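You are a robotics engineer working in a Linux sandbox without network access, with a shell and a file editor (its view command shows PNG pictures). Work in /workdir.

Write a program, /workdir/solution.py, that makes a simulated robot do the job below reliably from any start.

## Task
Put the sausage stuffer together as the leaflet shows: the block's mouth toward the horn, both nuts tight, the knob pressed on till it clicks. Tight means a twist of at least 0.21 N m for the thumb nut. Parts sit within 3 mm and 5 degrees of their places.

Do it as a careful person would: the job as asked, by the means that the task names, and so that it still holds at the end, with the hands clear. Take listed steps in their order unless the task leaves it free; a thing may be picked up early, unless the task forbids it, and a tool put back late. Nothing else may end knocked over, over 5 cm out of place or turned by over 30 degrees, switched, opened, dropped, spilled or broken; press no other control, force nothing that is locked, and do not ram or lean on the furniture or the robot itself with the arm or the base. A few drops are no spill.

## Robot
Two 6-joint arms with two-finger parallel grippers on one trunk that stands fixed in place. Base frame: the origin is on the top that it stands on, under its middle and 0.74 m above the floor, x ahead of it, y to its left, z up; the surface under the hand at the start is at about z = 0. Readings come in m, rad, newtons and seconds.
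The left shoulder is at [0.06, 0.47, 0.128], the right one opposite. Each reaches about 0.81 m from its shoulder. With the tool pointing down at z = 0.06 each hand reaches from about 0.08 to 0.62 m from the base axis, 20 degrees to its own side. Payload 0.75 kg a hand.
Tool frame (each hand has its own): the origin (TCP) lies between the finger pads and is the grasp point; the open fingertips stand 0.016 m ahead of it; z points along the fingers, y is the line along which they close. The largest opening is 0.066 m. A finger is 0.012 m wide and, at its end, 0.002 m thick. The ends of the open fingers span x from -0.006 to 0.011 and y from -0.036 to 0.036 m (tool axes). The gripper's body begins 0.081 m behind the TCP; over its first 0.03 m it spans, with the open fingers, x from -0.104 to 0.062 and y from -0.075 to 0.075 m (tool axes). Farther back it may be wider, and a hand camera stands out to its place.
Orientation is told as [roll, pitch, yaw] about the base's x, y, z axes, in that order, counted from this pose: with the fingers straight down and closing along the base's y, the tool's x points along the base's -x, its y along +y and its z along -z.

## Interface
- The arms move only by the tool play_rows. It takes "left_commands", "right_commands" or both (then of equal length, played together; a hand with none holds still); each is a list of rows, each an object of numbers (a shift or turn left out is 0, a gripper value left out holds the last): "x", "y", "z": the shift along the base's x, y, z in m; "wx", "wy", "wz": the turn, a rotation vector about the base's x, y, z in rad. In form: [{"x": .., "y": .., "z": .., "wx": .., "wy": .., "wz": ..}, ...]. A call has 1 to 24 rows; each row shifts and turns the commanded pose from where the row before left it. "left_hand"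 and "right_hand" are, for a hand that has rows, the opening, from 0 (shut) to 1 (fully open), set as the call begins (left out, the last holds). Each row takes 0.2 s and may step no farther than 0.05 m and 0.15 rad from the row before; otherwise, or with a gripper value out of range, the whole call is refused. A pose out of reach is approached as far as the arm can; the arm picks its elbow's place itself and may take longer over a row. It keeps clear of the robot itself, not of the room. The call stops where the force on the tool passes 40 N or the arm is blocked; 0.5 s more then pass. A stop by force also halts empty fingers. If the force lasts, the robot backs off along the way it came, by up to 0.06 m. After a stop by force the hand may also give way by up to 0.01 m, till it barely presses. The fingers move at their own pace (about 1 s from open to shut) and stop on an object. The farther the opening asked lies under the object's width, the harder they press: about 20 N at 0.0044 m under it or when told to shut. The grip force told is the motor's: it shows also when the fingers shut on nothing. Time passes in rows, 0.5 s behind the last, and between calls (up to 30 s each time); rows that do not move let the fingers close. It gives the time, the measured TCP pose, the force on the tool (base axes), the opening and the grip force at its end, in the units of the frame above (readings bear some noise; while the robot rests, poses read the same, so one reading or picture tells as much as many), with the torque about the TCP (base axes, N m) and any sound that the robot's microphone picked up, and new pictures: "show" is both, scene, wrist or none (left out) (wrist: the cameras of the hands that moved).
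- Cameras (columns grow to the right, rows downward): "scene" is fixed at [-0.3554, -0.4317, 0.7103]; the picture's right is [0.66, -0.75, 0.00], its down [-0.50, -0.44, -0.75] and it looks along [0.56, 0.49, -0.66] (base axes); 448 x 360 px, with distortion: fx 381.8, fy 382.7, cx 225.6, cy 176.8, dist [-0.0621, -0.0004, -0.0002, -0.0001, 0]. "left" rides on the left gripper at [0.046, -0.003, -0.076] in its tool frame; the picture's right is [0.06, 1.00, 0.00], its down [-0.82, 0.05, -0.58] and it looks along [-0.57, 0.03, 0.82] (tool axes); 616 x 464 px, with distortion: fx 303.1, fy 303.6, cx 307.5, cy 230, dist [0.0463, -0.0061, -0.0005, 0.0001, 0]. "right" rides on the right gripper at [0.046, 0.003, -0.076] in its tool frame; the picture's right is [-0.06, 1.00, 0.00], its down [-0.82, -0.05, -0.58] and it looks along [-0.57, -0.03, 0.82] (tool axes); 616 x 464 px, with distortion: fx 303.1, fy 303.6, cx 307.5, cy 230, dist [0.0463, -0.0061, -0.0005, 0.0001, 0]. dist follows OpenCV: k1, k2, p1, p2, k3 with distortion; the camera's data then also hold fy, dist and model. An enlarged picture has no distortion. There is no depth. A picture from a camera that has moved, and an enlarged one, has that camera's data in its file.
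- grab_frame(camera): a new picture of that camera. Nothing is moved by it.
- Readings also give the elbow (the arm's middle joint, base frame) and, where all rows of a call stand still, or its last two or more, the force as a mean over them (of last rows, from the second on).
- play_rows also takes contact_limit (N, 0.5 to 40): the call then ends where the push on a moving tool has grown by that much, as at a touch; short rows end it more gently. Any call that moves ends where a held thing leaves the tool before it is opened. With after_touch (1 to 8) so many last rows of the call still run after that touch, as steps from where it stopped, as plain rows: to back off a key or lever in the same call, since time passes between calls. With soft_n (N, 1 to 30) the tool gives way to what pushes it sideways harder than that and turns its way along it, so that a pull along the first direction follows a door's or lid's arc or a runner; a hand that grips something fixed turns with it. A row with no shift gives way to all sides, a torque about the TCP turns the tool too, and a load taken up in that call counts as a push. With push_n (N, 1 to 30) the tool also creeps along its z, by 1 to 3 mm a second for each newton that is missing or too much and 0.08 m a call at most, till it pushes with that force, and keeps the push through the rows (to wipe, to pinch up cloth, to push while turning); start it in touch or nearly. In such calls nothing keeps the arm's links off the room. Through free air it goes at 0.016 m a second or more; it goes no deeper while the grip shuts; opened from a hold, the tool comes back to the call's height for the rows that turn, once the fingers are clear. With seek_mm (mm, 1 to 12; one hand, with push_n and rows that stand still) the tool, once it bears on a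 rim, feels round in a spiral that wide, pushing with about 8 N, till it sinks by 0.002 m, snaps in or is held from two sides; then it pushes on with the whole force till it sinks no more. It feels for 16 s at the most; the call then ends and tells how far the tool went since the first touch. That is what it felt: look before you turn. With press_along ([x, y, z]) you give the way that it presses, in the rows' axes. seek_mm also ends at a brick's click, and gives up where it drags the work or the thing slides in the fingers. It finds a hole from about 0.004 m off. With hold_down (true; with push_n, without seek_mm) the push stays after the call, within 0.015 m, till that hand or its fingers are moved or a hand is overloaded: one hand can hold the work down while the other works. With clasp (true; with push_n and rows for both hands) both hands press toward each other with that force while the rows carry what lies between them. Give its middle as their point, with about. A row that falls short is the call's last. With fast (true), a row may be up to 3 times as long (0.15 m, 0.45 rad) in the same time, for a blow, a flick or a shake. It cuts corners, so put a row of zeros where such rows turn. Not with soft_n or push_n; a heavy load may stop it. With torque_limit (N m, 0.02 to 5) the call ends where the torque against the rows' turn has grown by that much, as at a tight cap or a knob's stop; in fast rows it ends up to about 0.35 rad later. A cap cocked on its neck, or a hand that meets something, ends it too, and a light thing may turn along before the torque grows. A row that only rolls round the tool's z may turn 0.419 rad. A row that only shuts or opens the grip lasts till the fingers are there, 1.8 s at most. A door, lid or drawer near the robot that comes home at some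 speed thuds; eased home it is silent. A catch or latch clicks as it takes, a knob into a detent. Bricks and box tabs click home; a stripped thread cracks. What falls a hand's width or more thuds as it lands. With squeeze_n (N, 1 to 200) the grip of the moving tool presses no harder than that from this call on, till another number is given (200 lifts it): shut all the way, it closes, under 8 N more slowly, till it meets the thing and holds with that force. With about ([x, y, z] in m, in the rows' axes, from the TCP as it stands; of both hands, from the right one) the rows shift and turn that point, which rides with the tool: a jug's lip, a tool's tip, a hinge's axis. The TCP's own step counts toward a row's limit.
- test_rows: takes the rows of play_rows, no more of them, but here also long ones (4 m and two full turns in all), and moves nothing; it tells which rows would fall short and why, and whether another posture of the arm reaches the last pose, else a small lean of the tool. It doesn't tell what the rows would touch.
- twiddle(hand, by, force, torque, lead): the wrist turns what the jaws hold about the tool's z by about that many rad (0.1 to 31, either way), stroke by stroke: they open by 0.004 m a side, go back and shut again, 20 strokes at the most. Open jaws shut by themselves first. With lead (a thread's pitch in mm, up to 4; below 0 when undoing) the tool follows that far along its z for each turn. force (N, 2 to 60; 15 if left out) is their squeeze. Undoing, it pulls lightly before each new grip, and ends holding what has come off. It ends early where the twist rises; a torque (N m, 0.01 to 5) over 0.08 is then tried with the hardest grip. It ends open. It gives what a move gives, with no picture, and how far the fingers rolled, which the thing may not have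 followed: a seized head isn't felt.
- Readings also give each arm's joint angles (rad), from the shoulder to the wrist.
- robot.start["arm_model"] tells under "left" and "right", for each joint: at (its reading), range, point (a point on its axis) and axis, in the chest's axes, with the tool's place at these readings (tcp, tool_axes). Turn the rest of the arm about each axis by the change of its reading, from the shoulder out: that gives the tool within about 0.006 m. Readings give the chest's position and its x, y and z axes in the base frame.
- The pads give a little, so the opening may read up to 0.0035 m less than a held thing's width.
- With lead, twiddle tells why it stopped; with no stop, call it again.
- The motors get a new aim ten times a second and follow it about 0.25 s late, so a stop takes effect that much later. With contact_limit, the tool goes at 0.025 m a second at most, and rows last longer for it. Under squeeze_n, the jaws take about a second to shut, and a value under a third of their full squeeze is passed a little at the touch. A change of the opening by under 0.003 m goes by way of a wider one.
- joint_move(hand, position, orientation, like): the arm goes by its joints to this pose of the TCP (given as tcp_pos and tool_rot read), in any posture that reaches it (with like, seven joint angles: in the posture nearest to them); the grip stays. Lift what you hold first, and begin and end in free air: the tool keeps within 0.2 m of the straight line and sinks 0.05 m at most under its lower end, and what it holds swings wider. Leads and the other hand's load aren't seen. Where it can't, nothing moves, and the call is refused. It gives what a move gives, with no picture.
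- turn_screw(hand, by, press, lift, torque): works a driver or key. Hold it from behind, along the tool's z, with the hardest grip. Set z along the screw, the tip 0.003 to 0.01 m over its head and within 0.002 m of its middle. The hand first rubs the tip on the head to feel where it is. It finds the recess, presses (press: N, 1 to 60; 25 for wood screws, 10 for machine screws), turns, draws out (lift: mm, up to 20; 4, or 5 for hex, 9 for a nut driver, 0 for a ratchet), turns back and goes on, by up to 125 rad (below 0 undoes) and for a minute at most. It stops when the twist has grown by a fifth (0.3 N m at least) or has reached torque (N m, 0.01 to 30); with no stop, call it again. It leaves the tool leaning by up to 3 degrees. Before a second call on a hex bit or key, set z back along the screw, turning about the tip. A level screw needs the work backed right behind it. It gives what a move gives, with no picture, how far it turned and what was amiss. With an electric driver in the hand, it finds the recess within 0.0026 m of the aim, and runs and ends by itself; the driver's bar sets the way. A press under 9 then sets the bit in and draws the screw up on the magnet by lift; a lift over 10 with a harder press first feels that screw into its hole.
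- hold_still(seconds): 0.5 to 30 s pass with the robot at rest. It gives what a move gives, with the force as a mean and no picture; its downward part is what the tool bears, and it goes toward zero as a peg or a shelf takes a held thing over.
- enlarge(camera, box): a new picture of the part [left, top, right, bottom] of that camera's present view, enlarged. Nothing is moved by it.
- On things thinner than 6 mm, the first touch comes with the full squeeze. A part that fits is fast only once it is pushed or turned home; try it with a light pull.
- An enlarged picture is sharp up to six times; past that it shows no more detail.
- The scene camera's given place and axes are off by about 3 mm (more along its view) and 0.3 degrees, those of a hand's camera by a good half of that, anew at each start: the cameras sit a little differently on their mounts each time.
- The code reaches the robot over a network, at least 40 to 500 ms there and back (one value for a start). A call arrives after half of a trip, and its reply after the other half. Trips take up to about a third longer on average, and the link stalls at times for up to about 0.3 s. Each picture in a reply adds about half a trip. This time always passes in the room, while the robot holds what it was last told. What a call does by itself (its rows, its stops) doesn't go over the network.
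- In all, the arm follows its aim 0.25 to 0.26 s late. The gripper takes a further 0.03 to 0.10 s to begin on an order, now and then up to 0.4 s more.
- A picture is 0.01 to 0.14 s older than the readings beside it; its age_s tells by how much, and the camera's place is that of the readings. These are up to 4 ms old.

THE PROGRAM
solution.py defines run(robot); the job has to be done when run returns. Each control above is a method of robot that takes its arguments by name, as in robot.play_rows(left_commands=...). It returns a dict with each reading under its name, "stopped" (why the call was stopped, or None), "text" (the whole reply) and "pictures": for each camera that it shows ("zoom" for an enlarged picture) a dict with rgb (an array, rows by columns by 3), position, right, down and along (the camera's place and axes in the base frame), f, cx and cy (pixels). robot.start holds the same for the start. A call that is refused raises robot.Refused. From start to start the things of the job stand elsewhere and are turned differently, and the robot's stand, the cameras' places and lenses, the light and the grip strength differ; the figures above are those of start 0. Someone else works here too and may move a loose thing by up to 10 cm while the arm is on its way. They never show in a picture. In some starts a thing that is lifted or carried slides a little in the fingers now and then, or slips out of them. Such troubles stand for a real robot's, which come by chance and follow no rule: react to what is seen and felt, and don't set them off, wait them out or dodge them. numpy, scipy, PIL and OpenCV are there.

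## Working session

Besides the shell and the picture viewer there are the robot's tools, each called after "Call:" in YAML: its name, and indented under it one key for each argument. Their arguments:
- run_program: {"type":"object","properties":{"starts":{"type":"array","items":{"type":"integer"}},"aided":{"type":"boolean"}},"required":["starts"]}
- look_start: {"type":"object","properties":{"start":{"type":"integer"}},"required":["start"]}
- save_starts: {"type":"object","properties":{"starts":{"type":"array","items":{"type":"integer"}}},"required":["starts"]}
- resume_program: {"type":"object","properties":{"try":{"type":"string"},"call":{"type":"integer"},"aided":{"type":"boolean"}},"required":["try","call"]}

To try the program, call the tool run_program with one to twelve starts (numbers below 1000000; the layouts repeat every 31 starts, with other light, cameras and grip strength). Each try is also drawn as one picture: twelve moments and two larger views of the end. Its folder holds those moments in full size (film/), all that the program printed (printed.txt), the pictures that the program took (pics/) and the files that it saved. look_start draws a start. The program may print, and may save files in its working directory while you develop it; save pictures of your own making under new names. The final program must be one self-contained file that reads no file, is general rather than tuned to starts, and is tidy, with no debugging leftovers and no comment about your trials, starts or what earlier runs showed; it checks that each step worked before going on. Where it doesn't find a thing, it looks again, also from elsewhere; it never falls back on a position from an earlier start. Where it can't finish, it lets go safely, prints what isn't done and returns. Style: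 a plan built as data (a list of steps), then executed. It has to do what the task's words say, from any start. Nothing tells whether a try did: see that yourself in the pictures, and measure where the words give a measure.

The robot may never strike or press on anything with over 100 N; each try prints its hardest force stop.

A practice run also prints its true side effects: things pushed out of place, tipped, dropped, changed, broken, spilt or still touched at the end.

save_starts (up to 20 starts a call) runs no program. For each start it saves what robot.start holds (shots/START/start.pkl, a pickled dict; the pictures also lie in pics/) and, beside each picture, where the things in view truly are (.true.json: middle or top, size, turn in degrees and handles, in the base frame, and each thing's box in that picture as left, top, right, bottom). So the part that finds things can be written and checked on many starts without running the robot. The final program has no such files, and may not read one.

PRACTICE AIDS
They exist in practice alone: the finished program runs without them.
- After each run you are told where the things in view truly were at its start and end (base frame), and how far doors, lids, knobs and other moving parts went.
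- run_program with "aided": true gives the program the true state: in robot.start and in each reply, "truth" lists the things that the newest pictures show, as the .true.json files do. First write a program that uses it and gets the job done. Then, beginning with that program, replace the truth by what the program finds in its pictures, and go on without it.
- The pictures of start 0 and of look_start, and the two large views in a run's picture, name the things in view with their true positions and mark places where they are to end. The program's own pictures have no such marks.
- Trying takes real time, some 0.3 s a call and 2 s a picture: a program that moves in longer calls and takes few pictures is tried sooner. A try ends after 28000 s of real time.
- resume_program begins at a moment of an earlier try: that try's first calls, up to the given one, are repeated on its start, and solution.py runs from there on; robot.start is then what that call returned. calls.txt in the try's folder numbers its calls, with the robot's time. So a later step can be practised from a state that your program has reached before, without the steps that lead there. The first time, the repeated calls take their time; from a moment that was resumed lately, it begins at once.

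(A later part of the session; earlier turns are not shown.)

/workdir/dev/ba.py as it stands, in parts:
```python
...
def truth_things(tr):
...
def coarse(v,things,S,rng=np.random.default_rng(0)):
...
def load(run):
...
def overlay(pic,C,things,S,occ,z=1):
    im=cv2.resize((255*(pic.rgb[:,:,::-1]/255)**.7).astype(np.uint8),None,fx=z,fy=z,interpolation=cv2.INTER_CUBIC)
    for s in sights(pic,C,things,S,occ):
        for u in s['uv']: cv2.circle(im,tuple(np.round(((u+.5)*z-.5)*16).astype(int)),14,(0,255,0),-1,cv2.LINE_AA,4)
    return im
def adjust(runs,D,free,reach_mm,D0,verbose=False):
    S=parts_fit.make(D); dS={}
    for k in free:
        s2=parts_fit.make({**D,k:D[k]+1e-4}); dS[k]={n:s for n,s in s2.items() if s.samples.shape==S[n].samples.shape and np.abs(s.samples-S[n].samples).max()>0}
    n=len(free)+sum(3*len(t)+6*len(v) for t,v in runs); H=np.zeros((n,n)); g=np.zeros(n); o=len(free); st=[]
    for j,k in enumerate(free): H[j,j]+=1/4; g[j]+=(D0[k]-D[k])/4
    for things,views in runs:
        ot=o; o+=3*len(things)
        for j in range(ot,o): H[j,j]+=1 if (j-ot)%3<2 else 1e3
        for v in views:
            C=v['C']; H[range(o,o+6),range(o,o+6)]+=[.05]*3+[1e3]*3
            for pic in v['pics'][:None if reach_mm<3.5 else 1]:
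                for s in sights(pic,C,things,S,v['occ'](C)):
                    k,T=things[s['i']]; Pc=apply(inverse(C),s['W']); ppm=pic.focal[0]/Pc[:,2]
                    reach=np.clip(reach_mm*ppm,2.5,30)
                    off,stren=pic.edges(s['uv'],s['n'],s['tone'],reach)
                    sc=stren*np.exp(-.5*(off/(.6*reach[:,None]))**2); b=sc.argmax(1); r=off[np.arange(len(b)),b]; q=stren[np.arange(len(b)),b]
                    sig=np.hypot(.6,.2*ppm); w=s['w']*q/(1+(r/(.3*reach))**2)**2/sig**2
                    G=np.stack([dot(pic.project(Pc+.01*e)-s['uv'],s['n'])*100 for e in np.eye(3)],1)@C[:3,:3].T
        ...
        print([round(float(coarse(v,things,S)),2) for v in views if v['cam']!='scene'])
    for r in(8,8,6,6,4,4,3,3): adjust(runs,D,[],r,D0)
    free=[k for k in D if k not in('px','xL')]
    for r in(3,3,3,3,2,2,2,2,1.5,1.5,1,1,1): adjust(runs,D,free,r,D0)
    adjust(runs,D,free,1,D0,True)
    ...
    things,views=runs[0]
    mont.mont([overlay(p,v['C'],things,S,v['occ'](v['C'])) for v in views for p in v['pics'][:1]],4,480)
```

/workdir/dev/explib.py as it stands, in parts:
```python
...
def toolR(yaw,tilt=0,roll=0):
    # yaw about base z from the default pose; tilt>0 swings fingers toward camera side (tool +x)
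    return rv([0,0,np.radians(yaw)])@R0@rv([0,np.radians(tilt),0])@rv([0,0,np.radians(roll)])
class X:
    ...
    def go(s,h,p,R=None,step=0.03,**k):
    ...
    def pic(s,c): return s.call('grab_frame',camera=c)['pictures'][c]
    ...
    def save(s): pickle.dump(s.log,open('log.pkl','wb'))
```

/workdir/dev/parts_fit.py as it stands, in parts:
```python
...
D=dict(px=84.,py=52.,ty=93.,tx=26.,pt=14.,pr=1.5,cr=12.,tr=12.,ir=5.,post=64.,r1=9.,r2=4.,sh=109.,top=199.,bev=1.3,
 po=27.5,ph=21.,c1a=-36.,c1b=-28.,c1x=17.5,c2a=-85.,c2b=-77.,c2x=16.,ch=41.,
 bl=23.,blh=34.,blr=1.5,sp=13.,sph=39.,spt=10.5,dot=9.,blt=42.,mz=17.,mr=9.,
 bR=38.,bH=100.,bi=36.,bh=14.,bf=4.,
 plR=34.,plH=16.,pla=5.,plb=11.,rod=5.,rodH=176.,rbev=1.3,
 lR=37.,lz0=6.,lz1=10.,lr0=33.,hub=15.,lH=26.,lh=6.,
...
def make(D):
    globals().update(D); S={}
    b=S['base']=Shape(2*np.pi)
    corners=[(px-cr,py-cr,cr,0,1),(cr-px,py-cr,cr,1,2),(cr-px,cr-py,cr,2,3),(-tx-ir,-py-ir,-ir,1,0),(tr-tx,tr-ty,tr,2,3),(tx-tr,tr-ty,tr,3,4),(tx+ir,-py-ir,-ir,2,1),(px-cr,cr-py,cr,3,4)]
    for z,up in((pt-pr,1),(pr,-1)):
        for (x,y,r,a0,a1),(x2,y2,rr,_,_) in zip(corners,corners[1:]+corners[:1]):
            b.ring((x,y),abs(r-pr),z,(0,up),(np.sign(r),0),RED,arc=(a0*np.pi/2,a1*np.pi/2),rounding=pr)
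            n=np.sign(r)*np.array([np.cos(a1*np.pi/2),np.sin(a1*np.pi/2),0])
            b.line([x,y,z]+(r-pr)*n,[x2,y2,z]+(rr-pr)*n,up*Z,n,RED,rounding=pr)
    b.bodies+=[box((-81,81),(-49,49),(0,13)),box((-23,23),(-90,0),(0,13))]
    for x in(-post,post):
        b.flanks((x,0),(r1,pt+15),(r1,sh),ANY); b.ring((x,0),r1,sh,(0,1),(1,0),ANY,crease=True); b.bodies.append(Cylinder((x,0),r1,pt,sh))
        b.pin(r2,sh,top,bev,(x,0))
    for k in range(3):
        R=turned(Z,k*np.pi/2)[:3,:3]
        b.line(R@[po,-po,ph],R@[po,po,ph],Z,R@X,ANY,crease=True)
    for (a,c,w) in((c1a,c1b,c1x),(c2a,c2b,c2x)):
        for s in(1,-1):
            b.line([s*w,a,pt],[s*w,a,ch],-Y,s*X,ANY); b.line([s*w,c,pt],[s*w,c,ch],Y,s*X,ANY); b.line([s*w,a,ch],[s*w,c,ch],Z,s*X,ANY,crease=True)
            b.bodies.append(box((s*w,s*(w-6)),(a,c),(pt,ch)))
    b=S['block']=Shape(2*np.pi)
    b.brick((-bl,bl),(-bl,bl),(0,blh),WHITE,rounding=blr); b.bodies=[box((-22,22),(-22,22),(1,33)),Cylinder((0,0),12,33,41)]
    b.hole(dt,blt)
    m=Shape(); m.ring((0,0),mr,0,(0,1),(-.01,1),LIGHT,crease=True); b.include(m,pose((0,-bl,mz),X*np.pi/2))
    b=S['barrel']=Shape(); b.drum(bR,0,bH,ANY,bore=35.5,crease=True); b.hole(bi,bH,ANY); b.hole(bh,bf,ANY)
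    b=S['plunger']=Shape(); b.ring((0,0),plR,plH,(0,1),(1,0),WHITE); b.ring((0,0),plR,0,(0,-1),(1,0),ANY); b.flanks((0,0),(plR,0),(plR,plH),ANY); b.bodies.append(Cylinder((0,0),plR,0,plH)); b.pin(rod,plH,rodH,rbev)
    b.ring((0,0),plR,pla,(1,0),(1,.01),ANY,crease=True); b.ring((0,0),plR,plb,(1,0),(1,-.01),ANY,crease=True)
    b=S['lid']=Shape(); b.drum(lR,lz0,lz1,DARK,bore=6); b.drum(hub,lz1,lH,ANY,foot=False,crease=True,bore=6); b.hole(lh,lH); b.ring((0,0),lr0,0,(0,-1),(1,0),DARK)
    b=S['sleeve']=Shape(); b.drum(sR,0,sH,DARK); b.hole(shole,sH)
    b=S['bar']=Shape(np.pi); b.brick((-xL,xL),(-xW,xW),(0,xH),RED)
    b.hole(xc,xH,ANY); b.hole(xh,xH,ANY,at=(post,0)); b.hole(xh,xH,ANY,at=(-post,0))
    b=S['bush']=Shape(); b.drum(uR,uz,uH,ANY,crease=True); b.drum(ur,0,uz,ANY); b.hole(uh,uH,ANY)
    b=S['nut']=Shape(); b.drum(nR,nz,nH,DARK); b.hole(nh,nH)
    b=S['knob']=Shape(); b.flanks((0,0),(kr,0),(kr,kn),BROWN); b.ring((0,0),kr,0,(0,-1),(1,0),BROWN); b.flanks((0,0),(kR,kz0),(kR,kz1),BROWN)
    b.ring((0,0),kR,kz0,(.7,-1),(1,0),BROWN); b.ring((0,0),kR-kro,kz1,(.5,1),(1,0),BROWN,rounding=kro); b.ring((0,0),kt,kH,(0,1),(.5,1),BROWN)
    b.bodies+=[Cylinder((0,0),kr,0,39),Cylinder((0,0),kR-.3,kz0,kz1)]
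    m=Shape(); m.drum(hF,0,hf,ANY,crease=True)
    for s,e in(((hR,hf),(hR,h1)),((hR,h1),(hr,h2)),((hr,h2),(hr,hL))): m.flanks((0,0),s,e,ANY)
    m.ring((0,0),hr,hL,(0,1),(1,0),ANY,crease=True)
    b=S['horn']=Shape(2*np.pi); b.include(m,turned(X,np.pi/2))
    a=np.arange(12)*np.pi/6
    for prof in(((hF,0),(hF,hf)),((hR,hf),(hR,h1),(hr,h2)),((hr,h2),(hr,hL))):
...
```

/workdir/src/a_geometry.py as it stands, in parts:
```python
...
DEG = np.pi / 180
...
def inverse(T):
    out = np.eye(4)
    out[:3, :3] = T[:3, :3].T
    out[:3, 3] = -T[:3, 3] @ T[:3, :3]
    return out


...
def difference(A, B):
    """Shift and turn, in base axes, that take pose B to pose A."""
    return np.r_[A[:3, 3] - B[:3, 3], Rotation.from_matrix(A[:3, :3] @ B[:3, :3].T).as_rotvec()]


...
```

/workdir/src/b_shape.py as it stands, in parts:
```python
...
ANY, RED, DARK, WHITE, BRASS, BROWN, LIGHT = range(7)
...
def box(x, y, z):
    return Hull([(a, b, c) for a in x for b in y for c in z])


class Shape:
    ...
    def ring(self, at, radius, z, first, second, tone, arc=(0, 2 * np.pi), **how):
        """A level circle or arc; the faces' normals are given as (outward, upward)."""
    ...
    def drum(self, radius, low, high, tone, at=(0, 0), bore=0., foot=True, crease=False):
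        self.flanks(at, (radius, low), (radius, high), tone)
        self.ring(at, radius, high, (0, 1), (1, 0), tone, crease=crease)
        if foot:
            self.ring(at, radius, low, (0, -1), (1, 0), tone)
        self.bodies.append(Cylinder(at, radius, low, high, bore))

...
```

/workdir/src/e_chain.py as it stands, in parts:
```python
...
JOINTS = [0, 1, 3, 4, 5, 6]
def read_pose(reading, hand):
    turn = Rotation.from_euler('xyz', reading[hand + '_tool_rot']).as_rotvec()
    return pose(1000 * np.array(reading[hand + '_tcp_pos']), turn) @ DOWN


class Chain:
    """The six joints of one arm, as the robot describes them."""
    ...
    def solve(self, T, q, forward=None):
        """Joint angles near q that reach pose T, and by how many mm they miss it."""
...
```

View /workdir/pics/m.png

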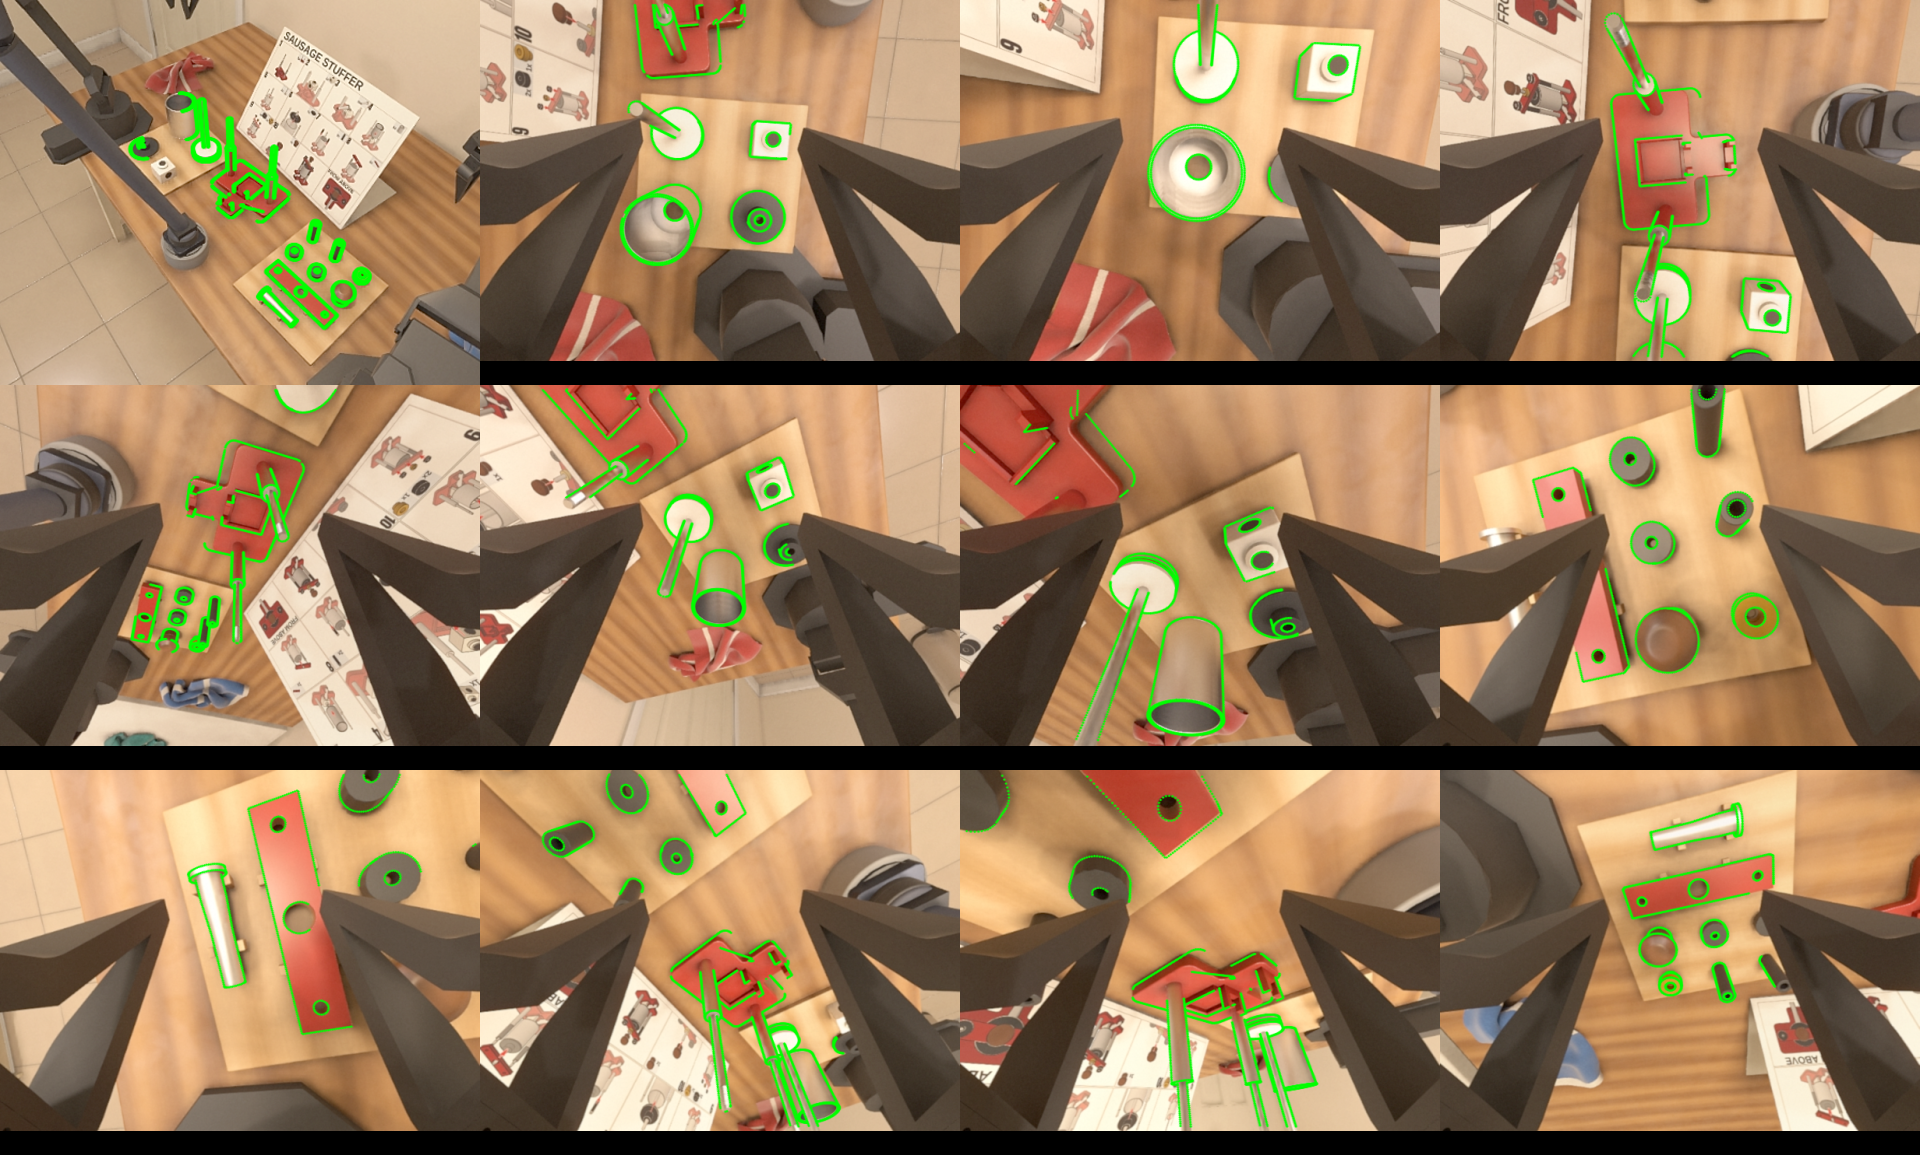

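```bash
cd /workdir; python3 - <<'E'
import re
s=open('dev/parts_fit.py').read()
s=s.replace("(cr-px,cr-py,cr,2,3),(-tx-ir,-py-ir,-ir,1,0)","(cr-px,cr-pf,cr,2,3),(-tx-ir,-pf-ir,-ir,1,0)").replace("(tx+ir,-py-ir,-ir,2,1),(px-cr,cr-py,cr,3,4)","(tx+ir,-pf-ir,-ir,2,1),(px-cr,cr-pf,cr,3,4)")
s=s.replace("b.drum(bR,0,bH","b.drum(bR,b0,bH").replace("b.drum(sR,0,sH","b.drum(sR,s0,sH").replace("(0,xH),RED)","(0,xH),RED,rounding=xr)").replace("b.ring((0,0),plR,0,","b.ring((0,0),plR,pl0,").replace("(0,blh),WHITE","(bl0,blh),WHITE").replace("b.ring((0,0),kr,0,","b.ring((0,0),kr,k0,")
s+="""D.update(pf=45.,py=54.,ty=91.5,tx=25.5,pt=14.,pr=2.,ir=6.,b0=1.,s0=1.,xr=.6,pl0=1.,bl0=0.,k0=.5,po=28.3,ph=22.,c1a=-37.,c1b=-29.,c1x=18.,c2a=-86.,c2b=-78.,c2x=16.5,ch=42.5,blh=33.,plH=20.,pla=8.,plb=13.,rod=6.,lR=38.,lr0=35.,hub=15.5,lh=7.,sR=9.,shole=4.6,xc=10.6,uR=15.,uz=11.,ur=10.,uh=6.6,kR=22.,kr=16.,hF=13.4,hR=9.5,hr=8.,bh=15.,bev=1.5,rbev=1.5)
"""
open('dev/parts_fit.py','w').write(s)
s=open('dev/ba.py').read()
s=s.replace("not in('px','xL')]","not in('xL','bH','sH','xH','uH','nH','lH','blt','top','rodH','kH','pt')]")
s=s.replace("for v in views for p in v['pics'][:1]],4,480)","for v in views for p in v['pics'][1:]][:0] or [x for i,x in enumerate(overlay(p,v['C'],things,S,v['occ'](v['C']),1.5) for v in views for p in v['pics'][1:]) if i in(0,1,3,11,12,13,14,20,21)],3,640)")
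s=s.replace("(8,8,6,6,4,4,3,3)","(6,4,3,3)").replace("(3,3,3,3,2,2,2,2,1.5,1.5,1,1,1)","(3,3,2,2,2,1.5,1.5,1,1)")
open('dev/ba.py','w').write(s)
E
time python3 dev/ba.py | head -4
```

```text
[0.84, 0.88, 0.69, 0.77, 0.8, 0.85, 0.81, 0.74, 0.65, 0.72, 0.84]
[0.86, 0.88, 0.71, 0.75, 0.81, 0.83, 0.85, 0.86, 0.71, 0.71, 0.86]
{'base': 0.64, 'block': 0.8, 'barrel': 0.69, 'plunger': 0.7, 'lid': 0.57, 'sleeve': 0.7, 'bar': 0.72, 'bush': 0.68, 'nut': 0.65, 'knob': 0.57, 'horn': 0.71}
px=85.94(0.06) py=55.34(0.04) ty=93.11(0.06) tx=26.17(0.03) pr=2.00(0.07) cr=12.36(0.20) tr=10.14(0.13) ir=6.19(0.33) post=64.83(0.03) r1=9.12(0.01) r2=4.07(0.01) sh=109.00(0.08) bev=1.51(0.15) po=28.92(0.02) ph=22.01(0.03) c1a=-37.53(0.05) c1b=-29.39(0.05) c1x=18.26(0.04) c2a=-87.14(0.06) c2b=-79.04(0.06) c2x=16.73(0.04) ch=42.25(0.06) bl=23.22(0.03) blh=33.80(0.09) blr=2.21(0.17) sp=13.00(2.00) sph=39.00(2.00) spt=10.50(2.00) mz=18.12(0.06) mr=9.47(0.03) bR=38.58(0.03) bi=36.51(0.03) bh=15.12(0.03) bf=3.02(0.20) plR=34.67(0.02) plH=19.32(0.06) pla=6.71(0.04) plb=11.61(0.04) rod=6.06(0.01) rbev=1.47(0.16) lR=38.71(0.03) lz0=6.15(0.13) lz1=9.70(0.06) lr0=37.57(0.05) hub=15.72(0.02) lh=6.90(0.03) sR=8.95(0.02) shole=4.58(0.03) xW=16.59(0.02) xh=4.90(0.03) xc=10.64(0.03) uR=15.06(0.02) uz=10.76(0.19) ur=9.73(0.23) uh=6.69(0.03) nR=15.79(0.02) nz=4.72(0.13) nr=9.00(2.00) nh=4.58(0.03) kR=22.07(0.04) kz0=22.26(0.28) kz1=31.91(0.34) kr=16.32(0.27) kt=12.00(2.00) kn=17.00(2.00) kro=3.56(1.21) hF=13.60(0.04) hf=4.16(0.04) hR=9.64(0.02) h1=20.00(2.00) hr=8.11(0.02) h2=45.00(2.00) hL=85.89(0.08) dt=8.98(0.02) pf=40.43(0.16) b0=0.07(0.07) s0=0.30(0.16) xr=-1.21(0.10) pl0=-0.73(0.06) bl0=-0.82(0.13) k0=0.51(0.73)
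real	1m15.246s
user	1m21.581s
sys	0m4.391s
```

View /workdir/pics/m.png

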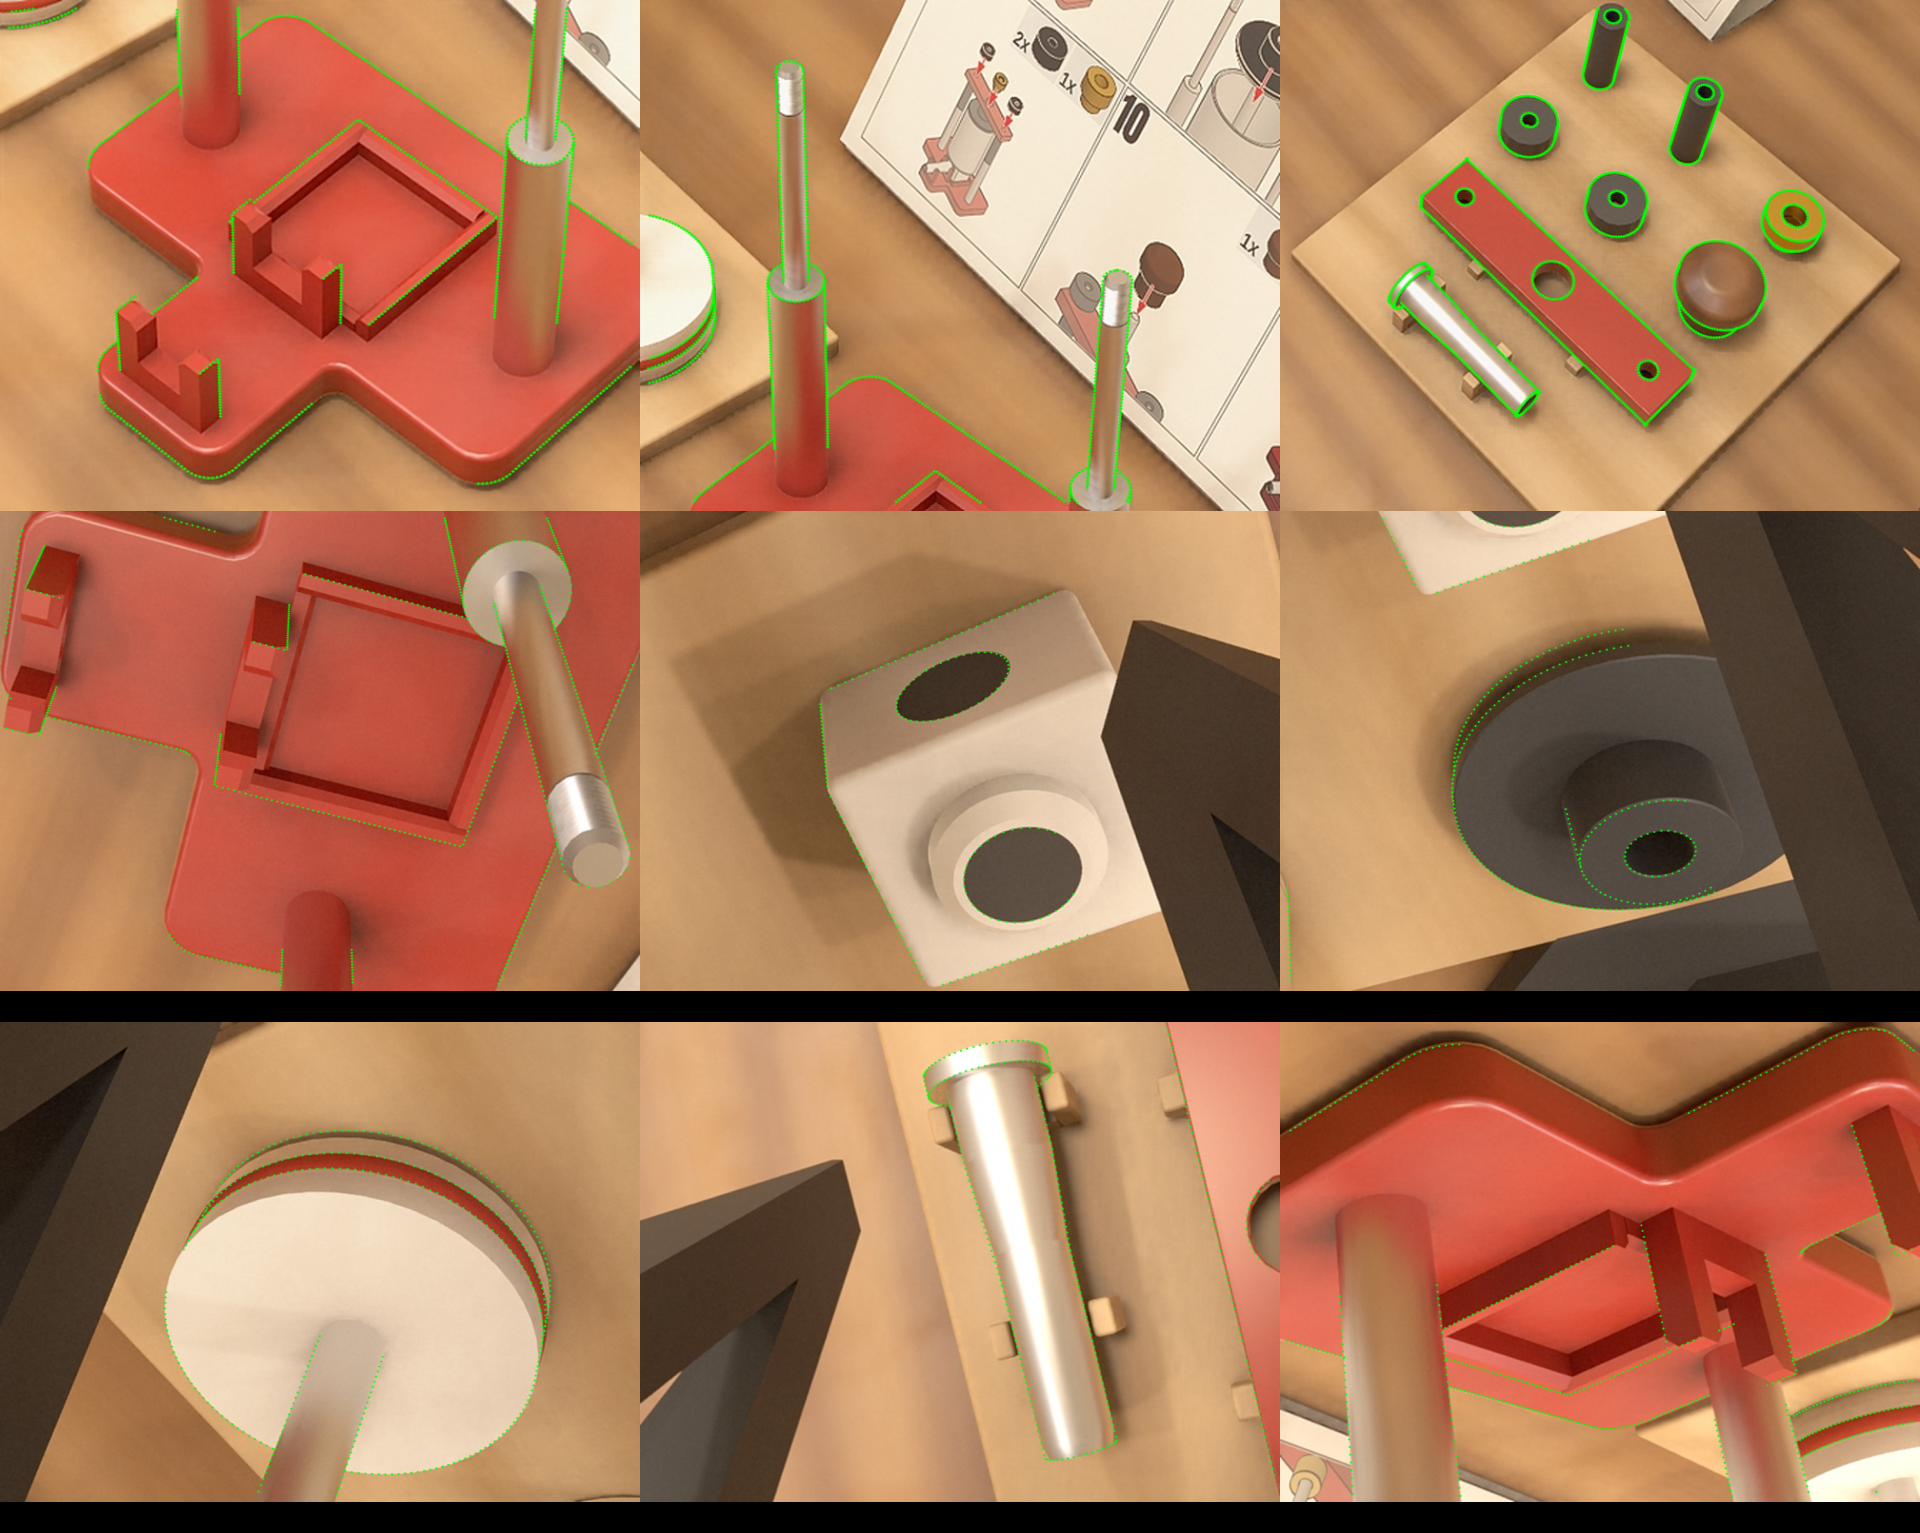

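```bash
cd /workdir; python3 - <<'E'
s=open('dev/parts_fit.py').read()
s=s.replace("box((-81,81),(-49,49),(0,13))","box((-80,80),(-36,50),(0,13))").replace("(0,xH),RED,rounding=xr)","(x0,xH),RED)")
s=s.replace("; b.ring((0,0),lr0,0,(0,-1),(1,0),DARK)","")
s+="""D.update(pf=40.,pt=15.,x0=0.,px=85.,py=54.6,ty=92.,tx=26.,ph=23.,ch=43.,c1b=-29.)
"""
open('dev/parts_fit.py','w').write(s)
s=open('dev/ba.py').read()
s=s.replace("free=[k for k in D if k not in('xL','bH','sH','xH','uH','nH','lH','blt','top','rodH','kH','pt')]","free=list(D)")
s=s.replace("H[j,j]+=1/4; g[j]+=(D0[k]-D[k])/4","w=8 if k in('bH','sH','xH','uH','nH','lH','blt','top','rodH','kH') else .25; H[j,j]+=w; g[j]+=(D0[k]-D[k])*w")
s=s.replace("        for v in views:\n            C=v['C']; H","        t0=truth_things(views[0]['start']['truth'])\n        for i,(k,T) in enumerate(things):\n            if k not in('base','horn'):\n                for a in(0,1): H[ot+3*i+a,ot+3*i+a]+=10; g[ot+3*i+a]+=10*(t0[i][1][a,3]-T[a,3])\n        for v in views:\n            C=v['C']; H")
open('dev/ba.py','w').write(s)
E
time python3 dev/ba.py | head -4
cat > dev/e4.py <<'E'
def run(robot):
    x=X(robot); rng=np.random.default_rng(1)
    try:
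        x.go('left',[0.25,0.36,0.33],toolR(0))
        x.go('right',[0.28,-0.4,0.33],toolR(0))
        for h,s in(('right',-1),('left',1)):
            for (px,py,pz,yaw,tilt) in [(.17,.25,.25,60,10),(.17,.25,.25,0,10),(.17,.25,.25,-70,10),(.17,.25,.25,0,10),(.15,.25,.25,150,10),(.15,.25,.25,90,10),(.18,.15,.24,80,0),(.18,.05,.24,80,0),(.19,.05,.24,80,0),(.18,.05,.24,80,0),(.17,.05,.24,80,0),(.18,.05,.24,80,0),(.18,.05,.23,80,0),(.18,.05,.24,80,0),(.18,.06,.24,80,0),(.18,.05,.24,80,0),(.18,.05,.24,0,0),(.18,.05,.24,-80,0),(.18,.05,.24,-80,10),(.18,.05,.24,-80,25),(.18,.0,.25,-80,40),(.18,-.05,.27,-85,45),(.18,.12,.24,-80,0),(.18,.15,.24,-80,-10),(.18,.15,.24,-80,0)]:
                x.go(h,[px,s*py+(0.03 if s>0 else 0),pz],toolR(-s*yaw,tilt)); x.pic(h)
            x.go(h,[0.25,s*0.38,0.33],toolR(0))
    finally: x.save()
E
cat dev/explib.py dev/e4.py > solution.py
```

```text
[0.86, 0.88, 0.7, 0.78, 0.81, 0.86, 0.83, 0.73, 0.71, 0.68, 0.86]
[0.85, 0.88, 0.7, 0.78, 0.81, 0.84, 0.85, 0.86, 0.72, 0.68, 0.88]
{'base': 0.68, 'block': 0.8, 'barrel': 0.69, 'plunger': 0.72, 'lid': 0.63, 'sleeve': 0.73, 'bar': 0.78, 'bush': 0.69, 'nut': 0.69, 'knob': 0.58, 'horn': 0.72}
px=84.98(0.04) py=54.87(0.04) ty=92.11(0.05) tx=25.99(0.03) pt=15.28(0.13) pr=3.69(0.14) cr=12.43(0.12) tr=10.19(0.13) ir=6.40(0.09) post=63.99(0.03) r1=9.01(0.01) r2=4.02(0.01) sh=108.50(0.10) top=198.93(0.31) bev=3.14(0.35) po=28.57(0.02) ph=22.61(0.08) c1a=-37.03(0.05) c1b=-29.01(0.05) c1x=18.02(0.04) c2a=-86.04(0.06) c2b=-78.04(0.05) c2x=16.50(0.04) ch=42.51(0.09) bl=22.97(0.02) blh=32.82(0.15) blr=2.02(0.19) sp=13.00(2.00) sph=39.00(2.00) spt=10.50(2.00) blt=41.00(0.10) mz=17.41(0.10) mr=9.40(0.03) bR=38.16(0.02) bH=98.60(0.12) bi=36.10(0.02) bh=14.94(0.02) bf=2.87(0.23) plR=34.25(0.02) plH=19.14(0.11) pla=6.76(0.10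) plb=11.60(0.10) rod=5.98(0.01) rodH=175.95(0.35) rbev=3.45(0.39) lR=38.32(0.03) lz0=5.16(0.16) lz1=8.77(0.13) lr0=35.00(2.00) hub=15.58(0.02) lH=24.66(0.11) lh=6.84(0.03) sR=8.85(0.02) sH=59.83(0.14) shole=4.54(0.03) xL=79.80(0.05) xW=16.75(0.02) xH=11.38(0.09) xh=4.91(0.02) xc=10.64(0.03) uR=14.91(0.02) uz=10.30(0.22) uH=21.36(0.16) ur=9.91(0.21) uh=6.62(0.03) nR=15.68(0.02) nz=4.30(0.14) nH=16.97(0.10) nr=9.00(2.00) nh=4.52(0.03) kR=21.84(0.04) kz0=21.84(0.28) kz1=31.27(0.35) kr=16.03(0.25) kH=41.00(0.35) kt=12.00(2.00) kn=17.00(2.00) kro=3.65(1.21) hF=13.43(0.04) hf=4.12(0.04) hR=9.52(0.02) h1=20.00(2.00) hr=8.01(0.02) h2=45.00(2.00) hL=84.92(0.08) dt=8.89(0.02) pf=39.96(0.03) b0=-0.15(0.13) s0=-0.27(0.15) xr=0.60(2.00) pl0=-0.98(0.10) bl0=-1.19(0.17) k0=-0.16(0.67) x0=-0.19(0.12)
real	1m26.711s
user	1m34.871s
sys	0m4.099s
```

Call:
run_program:
  starts: [6,9]
  aided: true

```text
start 6: the program ran to its end; ended at 140 s after 104 calls; force stops 0; side effects: none; picture: runs/006_start6/film.png
truly, at the start (base frame, m): stuffer base middle [0.196, 0.043, 0.1], turned -81.0 degrees; outlet block middle [0.075, 0.215, 0.031], turned 0.0 degrees; stuffing horn middle [0.064, -0.233, 0.027], turned 4.0 degrees; stuffer barrel middle [0.202, 0.325, 0.06], turned -90.0 degrees; plunger middle [0.202, 0.215, 0.098], turned -90.0 degrees; barrel lid middle [0.08, 0.325, 0.023], turned -90.0 degrees; spacer sleeve middle [0.236, -0.152, 0.04], turned -86.0 degrees; spacer sleeve middle [0.24, -0.217, 0.04], turned -86.0 degrees; cross bar middle [0.12, -0.235, 0.024], turned -86.0 degrees; guide bush middle [0.245, -0.287, 0.021], turned -86.0 degrees; thumb nut middle [0.176, -0.156, 0.019], turned 94.0 degrees; thumb nut middle [0.18, -0.221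, 0.019], turned 94.0 degrees; palm knob middle [0.182, -0.291, 0.031], turned 94.0 degrees; sausage stuffer leaflet middle [0.413, 0.033, 0.133], turned -92.0 degrees; fittings board middle [0.156, -0.233, 0.014], turned -86.0 degrees; blue dish cloth middle [0.331, -0.522, 0.019], its own corners [[0.221, -0.568, 0.006], [0.315, -0.485, 0.001], [0.454, -0.451, 0.001], [0.329, -0.577, 0.001]], 34% lying open
truly, at the end (base frame, m): stuffer base middle [0.196, 0.043, 0.1], turned -81.0 degrees; outlet block middle [0.075, 0.215, 0.031], turned 0.0 degrees; stuffing horn middle [0.064, -0.233, 0.027], turned 4.0 degrees; stuffer barrel middle [0.202, 0.325, 0.06], turned -90.0 degrees; plunger middle [0.202, 0.215, 0.098], turned -90.0 degrees; barrel lid middle [0.08, 0.325, 0.023], turned -90.0 degrees; spacer sleeve middle [0.236, -0.152, 0.04], turned -86.0 degrees; spacer sleeve middle [0.24, -0.217, 0.04], turned -86.0 degrees; cross bar middle [0.12, -0.235, 0.024], turned -86.0 degrees; guide bush middle [0.245, -0.287, 0.021], turned -86.0 degrees; thumb nut middle [0.176, -0.156, 0.019], turned 94.0 degrees; thumb nut middle [0.18, -0.221, 0.019], turned 94.0 degrees; palm knob middle [0.182, -0.291, 0.031], turned 94.0 degrees; blue dish cloth middle [0.331, -0.522, 0.019], its own corners [[0.221, -0.568, 0.006], [0.315, -0.485, 0.001], [0.454, -0.451, 0.001], [0.329, -0.577, 0.001]], 34% lying open; barrel board middle [0.14, 0.27, 0.005], turned -90.0 degrees; fittings board middle [0.156, -0.233, 0.014], turned -86.0 degrees

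start 9: the program ran to its end; ended at 103 s after 104 calls; force stops 0; side effects: none; picture: runs/006_start9/film.png
truly, at the start (base frame, m): stuffer base middle [0.174, 0.025, 0.1], turned -112.0 degrees; outlet block middle [0.075, 0.215, 0.031], turned 0.0 degrees; stuffing horn middle [0.062, -0.231, 0.027], turned 2.0 degrees; stuffer barrel middle [0.202, 0.325, 0.06], turned -90.0 degrees; plunger middle [0.202, 0.215, 0.098], turned -90.0 degrees; barrel lid middle [0.08, 0.325, 0.023], turned -90.0 degrees; spacer sleeve middle [0.237, -0.156, 0.04], turned -88.0 degrees; spacer sleeve middle [0.239, -0.221, 0.04], turned -88.0 degrees; cross bar middle [0.119, -0.235, 0.024], turned -88.0 degrees; guide bush middle [0.242, -0.291, 0.021], turned -88.0 degrees; thumb nut middle [0.177, -0.158, 0.019], turned 92.0 degrees; thumb nut middle [0.179, -0.223, 0.019], turned 92.0 degrees; palm knob middle [0.179, -0.293, 0.031], turned 92.0 degrees; sausage stuffer leaflet middle [0.408, -0.058, 0.133], turned -91.0 degrees; blue dish cloth middle [0.331, -0.522, 0.019], its own corners [[0.221, -0.568, 0.006], [0.315, -0.485, 0.001], [0.454, -0.451, 0.001], [0.329, -0.577, 0.001]], 34% lying open; fittings board middle [0.155, -0.234, 0.014], turned -88.0 degrees
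truly, at the end (base frame, m): stuffer base middle [0.174, 0.025, 0.1], turned -112.0 degrees; outlet block middle [0.075, 0.215, 0.031], turned 0.0 degrees; stuffing horn middle [0.062, -0.231, 0.027], turned 2.0 degrees; stuffer barrel middle [0.202, 0.325, 0.06], turned -90.0 degrees; plunger middle [0.202, 0.215, 0.098], turned -90.0 degrees; barrel lid middle [0.08, 0.325, 0.023], turned -90.0 degrees; spacer sleeve middle [0.237, -0.156, 0.04], turned -88.0 degrees; spacer sleeve middle [0.239, -0.221, 0.04], turned -88.0 degrees; cross bar middle [0.119, -0.235, 0.024], turned -88.0 degrees; guide bush middle [0.242, -0.291, 0.021], turned -88.0 degrees; thumb nut middle [0.177, -0.158, 0.019], turned 92.0 degrees; thumb nut middle [0.179, -0.223, 0.019], turned 92.0 degrees; palm knob middle [0.179, -0.293, 0.031], turned 92.0 degrees; blue dish cloth middle [0.331, -0.522, 0.019], its own corners [[0.221, -0.568, 0.006], [0.315, -0.485, 0.001], [0.454, -0.451, 0.001], [0.329, -0.577, 0.001]], 34% lying open; barrel board middle [0.14, 0.27, 0.005], turned -90.0 degrees; fittings board middle [0.155, -0.234, 0.014], turned -88.0 degrees
```

```bash
cd /workdir; cat > dev/ba2.py <<'E'
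from ba import *
D,_=pickle.load(open('/workdir/dev/ba.pkl','rb')); D0=dict(D); S=parts_fit.make(D)
out=[]
for r in sys.argv[1:]:
    things,views=load(r)
    print([round(float(coarse(v,things,S)),2) for v in views])
    for re in(5,4,3,2,2,1.5,1.5): adjust([(things,views)],D,[],re,D0)
    pickle.dump([(v['cam'],v['C'],v['pics'][0].told,{k:x for k,x in v['last'].items() if k!='pictures'},{k:x for k,x in v['start'].items() if k!='pictures'}) for v in views],open(f'/workdir/dev/reg_{r}.pkl','wb'))
E
cd dev; export OMP_NUM_THREADS=1 OPENBLAS_NUM_THREADS=1; (python3 ba2.py 006_start6 & python3 ba2.py 006_start9; wait)
cat > err.py <<'E'
import sys; sys.path[:0]=['/workdir/src']
from e_chain import *
import pickle
np.set_printoptions(linewidth=200,suppress=True,precision=1,formatter={'float':lambda x:'%6.1f'%x})
V=pickle.load(open('/workdir/dev/reg_006_start6.pkl','rb'))
for h,C,told,r,st in V:
    ch=Chain(st,h); q=np.array(r[h+'_joint angles'])[JOINTS]; T=read_pose(r,h)
    Tt=C@inverse(told)@T; q0,_=ch.solve(T,q); q1,_=ch.solve(Tt,q); d=difference(Tt,T)
    print(h[0],q/DEG,'dq',(q1-q0)*1000,'tcp',d[:3])
E
python3 err.py
```

```text
[0.73, 0.73, 0.74, 0.76, 0.81, 0.72, 0.7, 0.72, 0.71, 0.67, 0.7, 0.69, 0.68, 0.69, 0.72, 0.7, 0.79, 0.71, 0.78, 0.73, 0.65, 0.42, 0.82, 0.83, 0.81, 0.78, 0.89, 0.85, 0.88, 0.86, 0.81, 0.79, 0.78, 0.79, 0.78, 0.79, 0.81, 0.8, 0.81, 0.84, 0.82, 0.78, 0.78, 0.74, 0.69, 0.76, 0.77, 0.79, 0.81, 0.81]
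r [  62.4  -15.3  101.7    1.1  103.4    3.1] dq [ -61.7  -23.8   15.2  114.4    3.2   19.0] tcp [  -9.1   -1.3    3.5]
r [  57.0  -17.8  104.7    8.1   98.5   57.3] dq [ -64.4  -18.5   10.9  116.8   11.6   19.3] tcp [  -8.1    0.4    6.2]
r [  57.8  -24.8  110.2    7.0   89.2  127.9] dq [ -64.3  -18.8    8.9  124.1   14.7   20.6] tcp [ -10.0    0.9    6.0]
r [  57.0  -18.4  105.3    8.2   98.5   58.4] dq [ -61.3  -19.5   11.5  114.8   11.1   22.3] tcp [  -8.7    0.5    6.2]
r [  75.3  -20.4  106.8   -8.7   97.7  -74.9] dq [ -60.5  -17.9    7.6  122.3    3.9   20.1] tcp [ -11.0   -2.3   -0.1]
r [  70.4  -16.7  103.9   -2.9  102.8  -20.3] dq [ -61.7  -25.4   17.5  117.2   -0.6   18.0] tcp [ -10.1   -2.6    1.4]
r [  69.3   -3.6   92.1    0.6   92.5  -11.1] dq [ -56.4  -27.4   21.6  120.5   -0.7   24.2] tcp [  -7.2   -3.9    4.4]
r [  74.0   15.4   67.8    0.6   97.2   -5.9] dq [ -50.7  -36.8   38.4  118.4   -9.8   29.4] tcp [  -4.0   -7.1    6.0]
r [  72.9   16.3   66.5    0.6   97.7   -6.9] dq [ -50.7  -37.2   40.6  118.3  -12.2   29.7] tcp [  -3.8   -6.9    5.7]
r [  73.9   16.4   66.2    0.6   97.8   -6.1] dq [ -50.8  -35.8   36.9  118.5   -8.7   29.6] tcp [  -3.7   -7.0    6.1]
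r [  75.3   16.4   67.2    0.6   97.6   -4.7] dq [ -50.3  -41.2   43.9  118.9  -12.8   30.3] tcp [  -4.1   -7.8    6.4]
r [  74.1   16.4   67.3    0.6   97.6   -5.7] dq [ -49.9  -35.3   36.1  118.3   -8.4   30.9] tcp [  -4.0   -6.7    6.2]
r [  74.1   16.3   68.4    0.6   96.0   -5.7] dq [ -49.5  -42.3   46.6  117.4  -16.2   31.1] tcp [  -4.3   -7.6    6.0]
r [  74.1   16.3   67.0    0.6   97.6   -5.7] dq [ -50.0  -37.0   38.7  118.1  -10.2   30.2] tcp [  -4.0   -7.0    6.1]
r [  73.8   15.1   69.1    0.6   97.1   -6.1] dq [ -51.0  -38.8   41.3  118.6  -11.8   29.4] tcp [  -4.2   -7.3    5.9]
r [  73.8   15.8   67.1    0.6   97.6   -6.1] dq [ -50.2  -37.1   39.0  118.3  -10.3   30.2] tcp [  -4.0   -7.1    6.0]
r [  74.3   15.9   66.8   -0.4   97.5   74.1] dq [ -48.0  -40.7   45.6  118.3  -12.1   33.5] tcp [  -5.3   -8.0    5.2]
r [  74.6   16.7   65.7   -1.0   98.9  154.4] dq [ -38.5  -28.3   28.1  113.5   -1.5   43.6] tcp [  -7.6   -5.3    4.9]
r [  72.7   10.9   75.3    3.4   86.9  153.1] dq [ -46.6  -31.3   30.3  120.9   -1.2   36.1] tcp [  -6.0   -6.0    6.6]
r [  69.1    2.0   89.5   11.8   69.1  147.2] dq [ -17.7  -22.4   13.5   83.8    3.9   67.2] tcp [  -8.8   -1.8    8.3]
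r [  68.2    2.5   91.0   23.1   54.5  140.0] dq [   2.6  -17.9   -7.9   38.3    7.8  104.8] tcp [  -7.7    0.5   13.5]
r [  71.4    8.4   82.6   20.3   50.3  149.1] dq [  -1.9  -74.1   83.5   64.8  -54.8   62.5] tcp [  -9.7  -12.0   13.0]
r [  71.4    3.9   83.4   -0.7   94.1  151.8] dq [ -44.3  -29.7   23.0  117.5    1.8   37.6] tcp [  -9.1   -4.7    5.3]
r [  72.4    3.9   83.6   -5.2  102.3  151.8] dq [ -46.2  -30.0   23.9  118.2    0.0   35.9] tcp [  -9.5   -5.3    3.1]
r [  70.2   -1.7   90.1   -1.2   93.5  150.2] dq [ -48.6  -30.8   23.1  120.5    1.9   34.0] tcp [  -9.8   -4.7    4.6]
l [  59.3  -20.5  105.2    1.0  104.6   -0.4] dq [  29.3   -0.8    6.3  -23.2  -40.2   39.5] tcp [   1.6   -6.8   -2.7]
l [  52.6  -22.7  107.6    8.2  100.9   53.6] dq [  26.2   -0.8    6.5  -25.9  -38.4   35.1] tcp [   2.7   -5.2   -3.0]
l [  53.4  -30.0  112.8    7.2   92.0  123.7] dq [  26.2   -5.4    9.4  -28.3  -34.7   35.2] tcp [   2.3   -3.5   -1.7]
l [  52.7  -23.4  108.4    8.0  100.4   54.1] dq [  24.2    0.4    5.9  -25.6  -38.3   33.7] tcp [   3.3   -5.1   -3.0]
l [  73.2  -26.1  109.9   -8.6  100.0  -77.6] dq [  30.8   -1.8    6.4  -20.4  -36.4   43.9] tcp [  -0.3   -7.2   -1.2]
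l [  67.4  -22.3  107.5   -2.6  104.5  -23.2] dq [  32.0   -0.3    4.7  -22.1  -39.4   43.4] tcp [   0.5   -7.6   -2.1]
l [  67.0   -9.3   97.1    1.0   92.9  -13.0] dq [  26.3    0.8    4.0  -27.3  -42.2   35.3] tcp [   0.4   -8.2   -1.4]
l [  72.5    8.9   75.9    1.0   95.5   -7.4] dq [  22.3    3.9   -3.4  -28.6  -37.2   30.5] tcp [  -0.8   -9.0   -0.5]
l [  71.3    9.6   74.9    1.0   95.9   -8.4] dq [  22.0    2.0   -0.6  -28.5  -38.4   30.4] tcp [  -0.7   -8.6   -0.6]
l [  72.5    9.6   74.8    1.0   95.9   -7.4] dq [  22.3    3.7   -3.9  -28.8  -36.3   30.3] tcp [  -0.8   -9.0   -0.2]
l [  73.9    9.6   75.5    1.0   95.8   -6.0] dq [  21.5    3.7   -3.9  -27.6  -36.4   30.0] tcp [  -0.9   -8.9   -0.4]
l [  72.7    9.6   75.5    1.0   95.8   -7.0] dq [  22.2    3.1   -2.3  -28.6  -37.4   30.7] tcp [  -0.9   -8.8   -0.5]
l [  72.6    9.6   76.7    1.0   94.2   -7.2] dq [  22.2    3.4   -2.6  -28.3  -37.5   30.3] tcp [  -0.9   -8.9   -0.5]
l [  72.6    9.6   75.7    1.0   95.5   -7.2] dq [  21.7    3.6   -3.3  -28.4  -36.7   29.9] tcp [  -0.7   -8.9   -0.4]
l [  72.2    8.5   77.1    1.0   95.4   -7.5] dq [  21.9    2.8   -2.9  -28.5  -36.4   29.7] tcp [  -0.6   -8.6   -0.2]
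l [  72.4    9.1   75.5    1.0   95.7   -7.5] dq [  22.0    3.2   -2.9  -28.6  -37.1   30.2] tcp [  -0.7   -8.9   -0.3]
l [  73.1    9.3   75.2   -0.1   95.3   72.8] dq [  13.0    5.8   -5.4  -24.4  -32.5   22.9] tcp [   1.8   -7.9   -0.5]
l [  73.8    9.9   74.2   -1.4   97.0  153.2] dq [  13.3    1.2    0.8  -22.8  -31.5   25.0] tcp [   0.9   -6.4   -0.6]
l [  71.7    5.0   81.7    3.0   86.5  151.9] dq [  16.1    3.3    0.6  -26.4  -31.9   26.2] tcp [   0.7   -6.6   -0.9]
l [  67.6   -3.6   94.5   12.0   69.9  145.9] dq [  17.8    2.0    3.5  -27.8  -35.8   26.0] tcp [   0.5   -5.9   -0.7]
l [  66.6   -3.4   96.3   23.3   55.5  139.1] dq [  17.2    1.7    3.6  -25.7  -37.3   21.5] tcp [  -0.2   -5.2   -0.2]
l [  70.2    2.4   89.2   21.0   50.0  147.8] dq [  15.9    0.3    4.8  -25.4  -38.4   18.7] tcp [  -1.0   -5.0    1.0]
l [  70.3   -2.3   90.0   -1.1   93.2  150.4] dq [  14.5   -2.1    4.3  -21.7  -33.1   24.2] tcp [   1.2   -5.6   -0.4]
l [  71.4   -2.3   90.3   -5.7  101.5  150.8] dq [  17.3    1.3   -1.0  -21.9  -28.7   24.0] tcp [   0.9   -6.4   -0.5]
l [  68.7   -7.6   95.4   -1.5   93.7  148.8] dq [  16.9   -0.0    2.6  -22.2  -31.2   26.3] tcp [   1.2   -5.8   -0.7]bash:  1503 Killed                     python3 ba2.py 006_start9
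```

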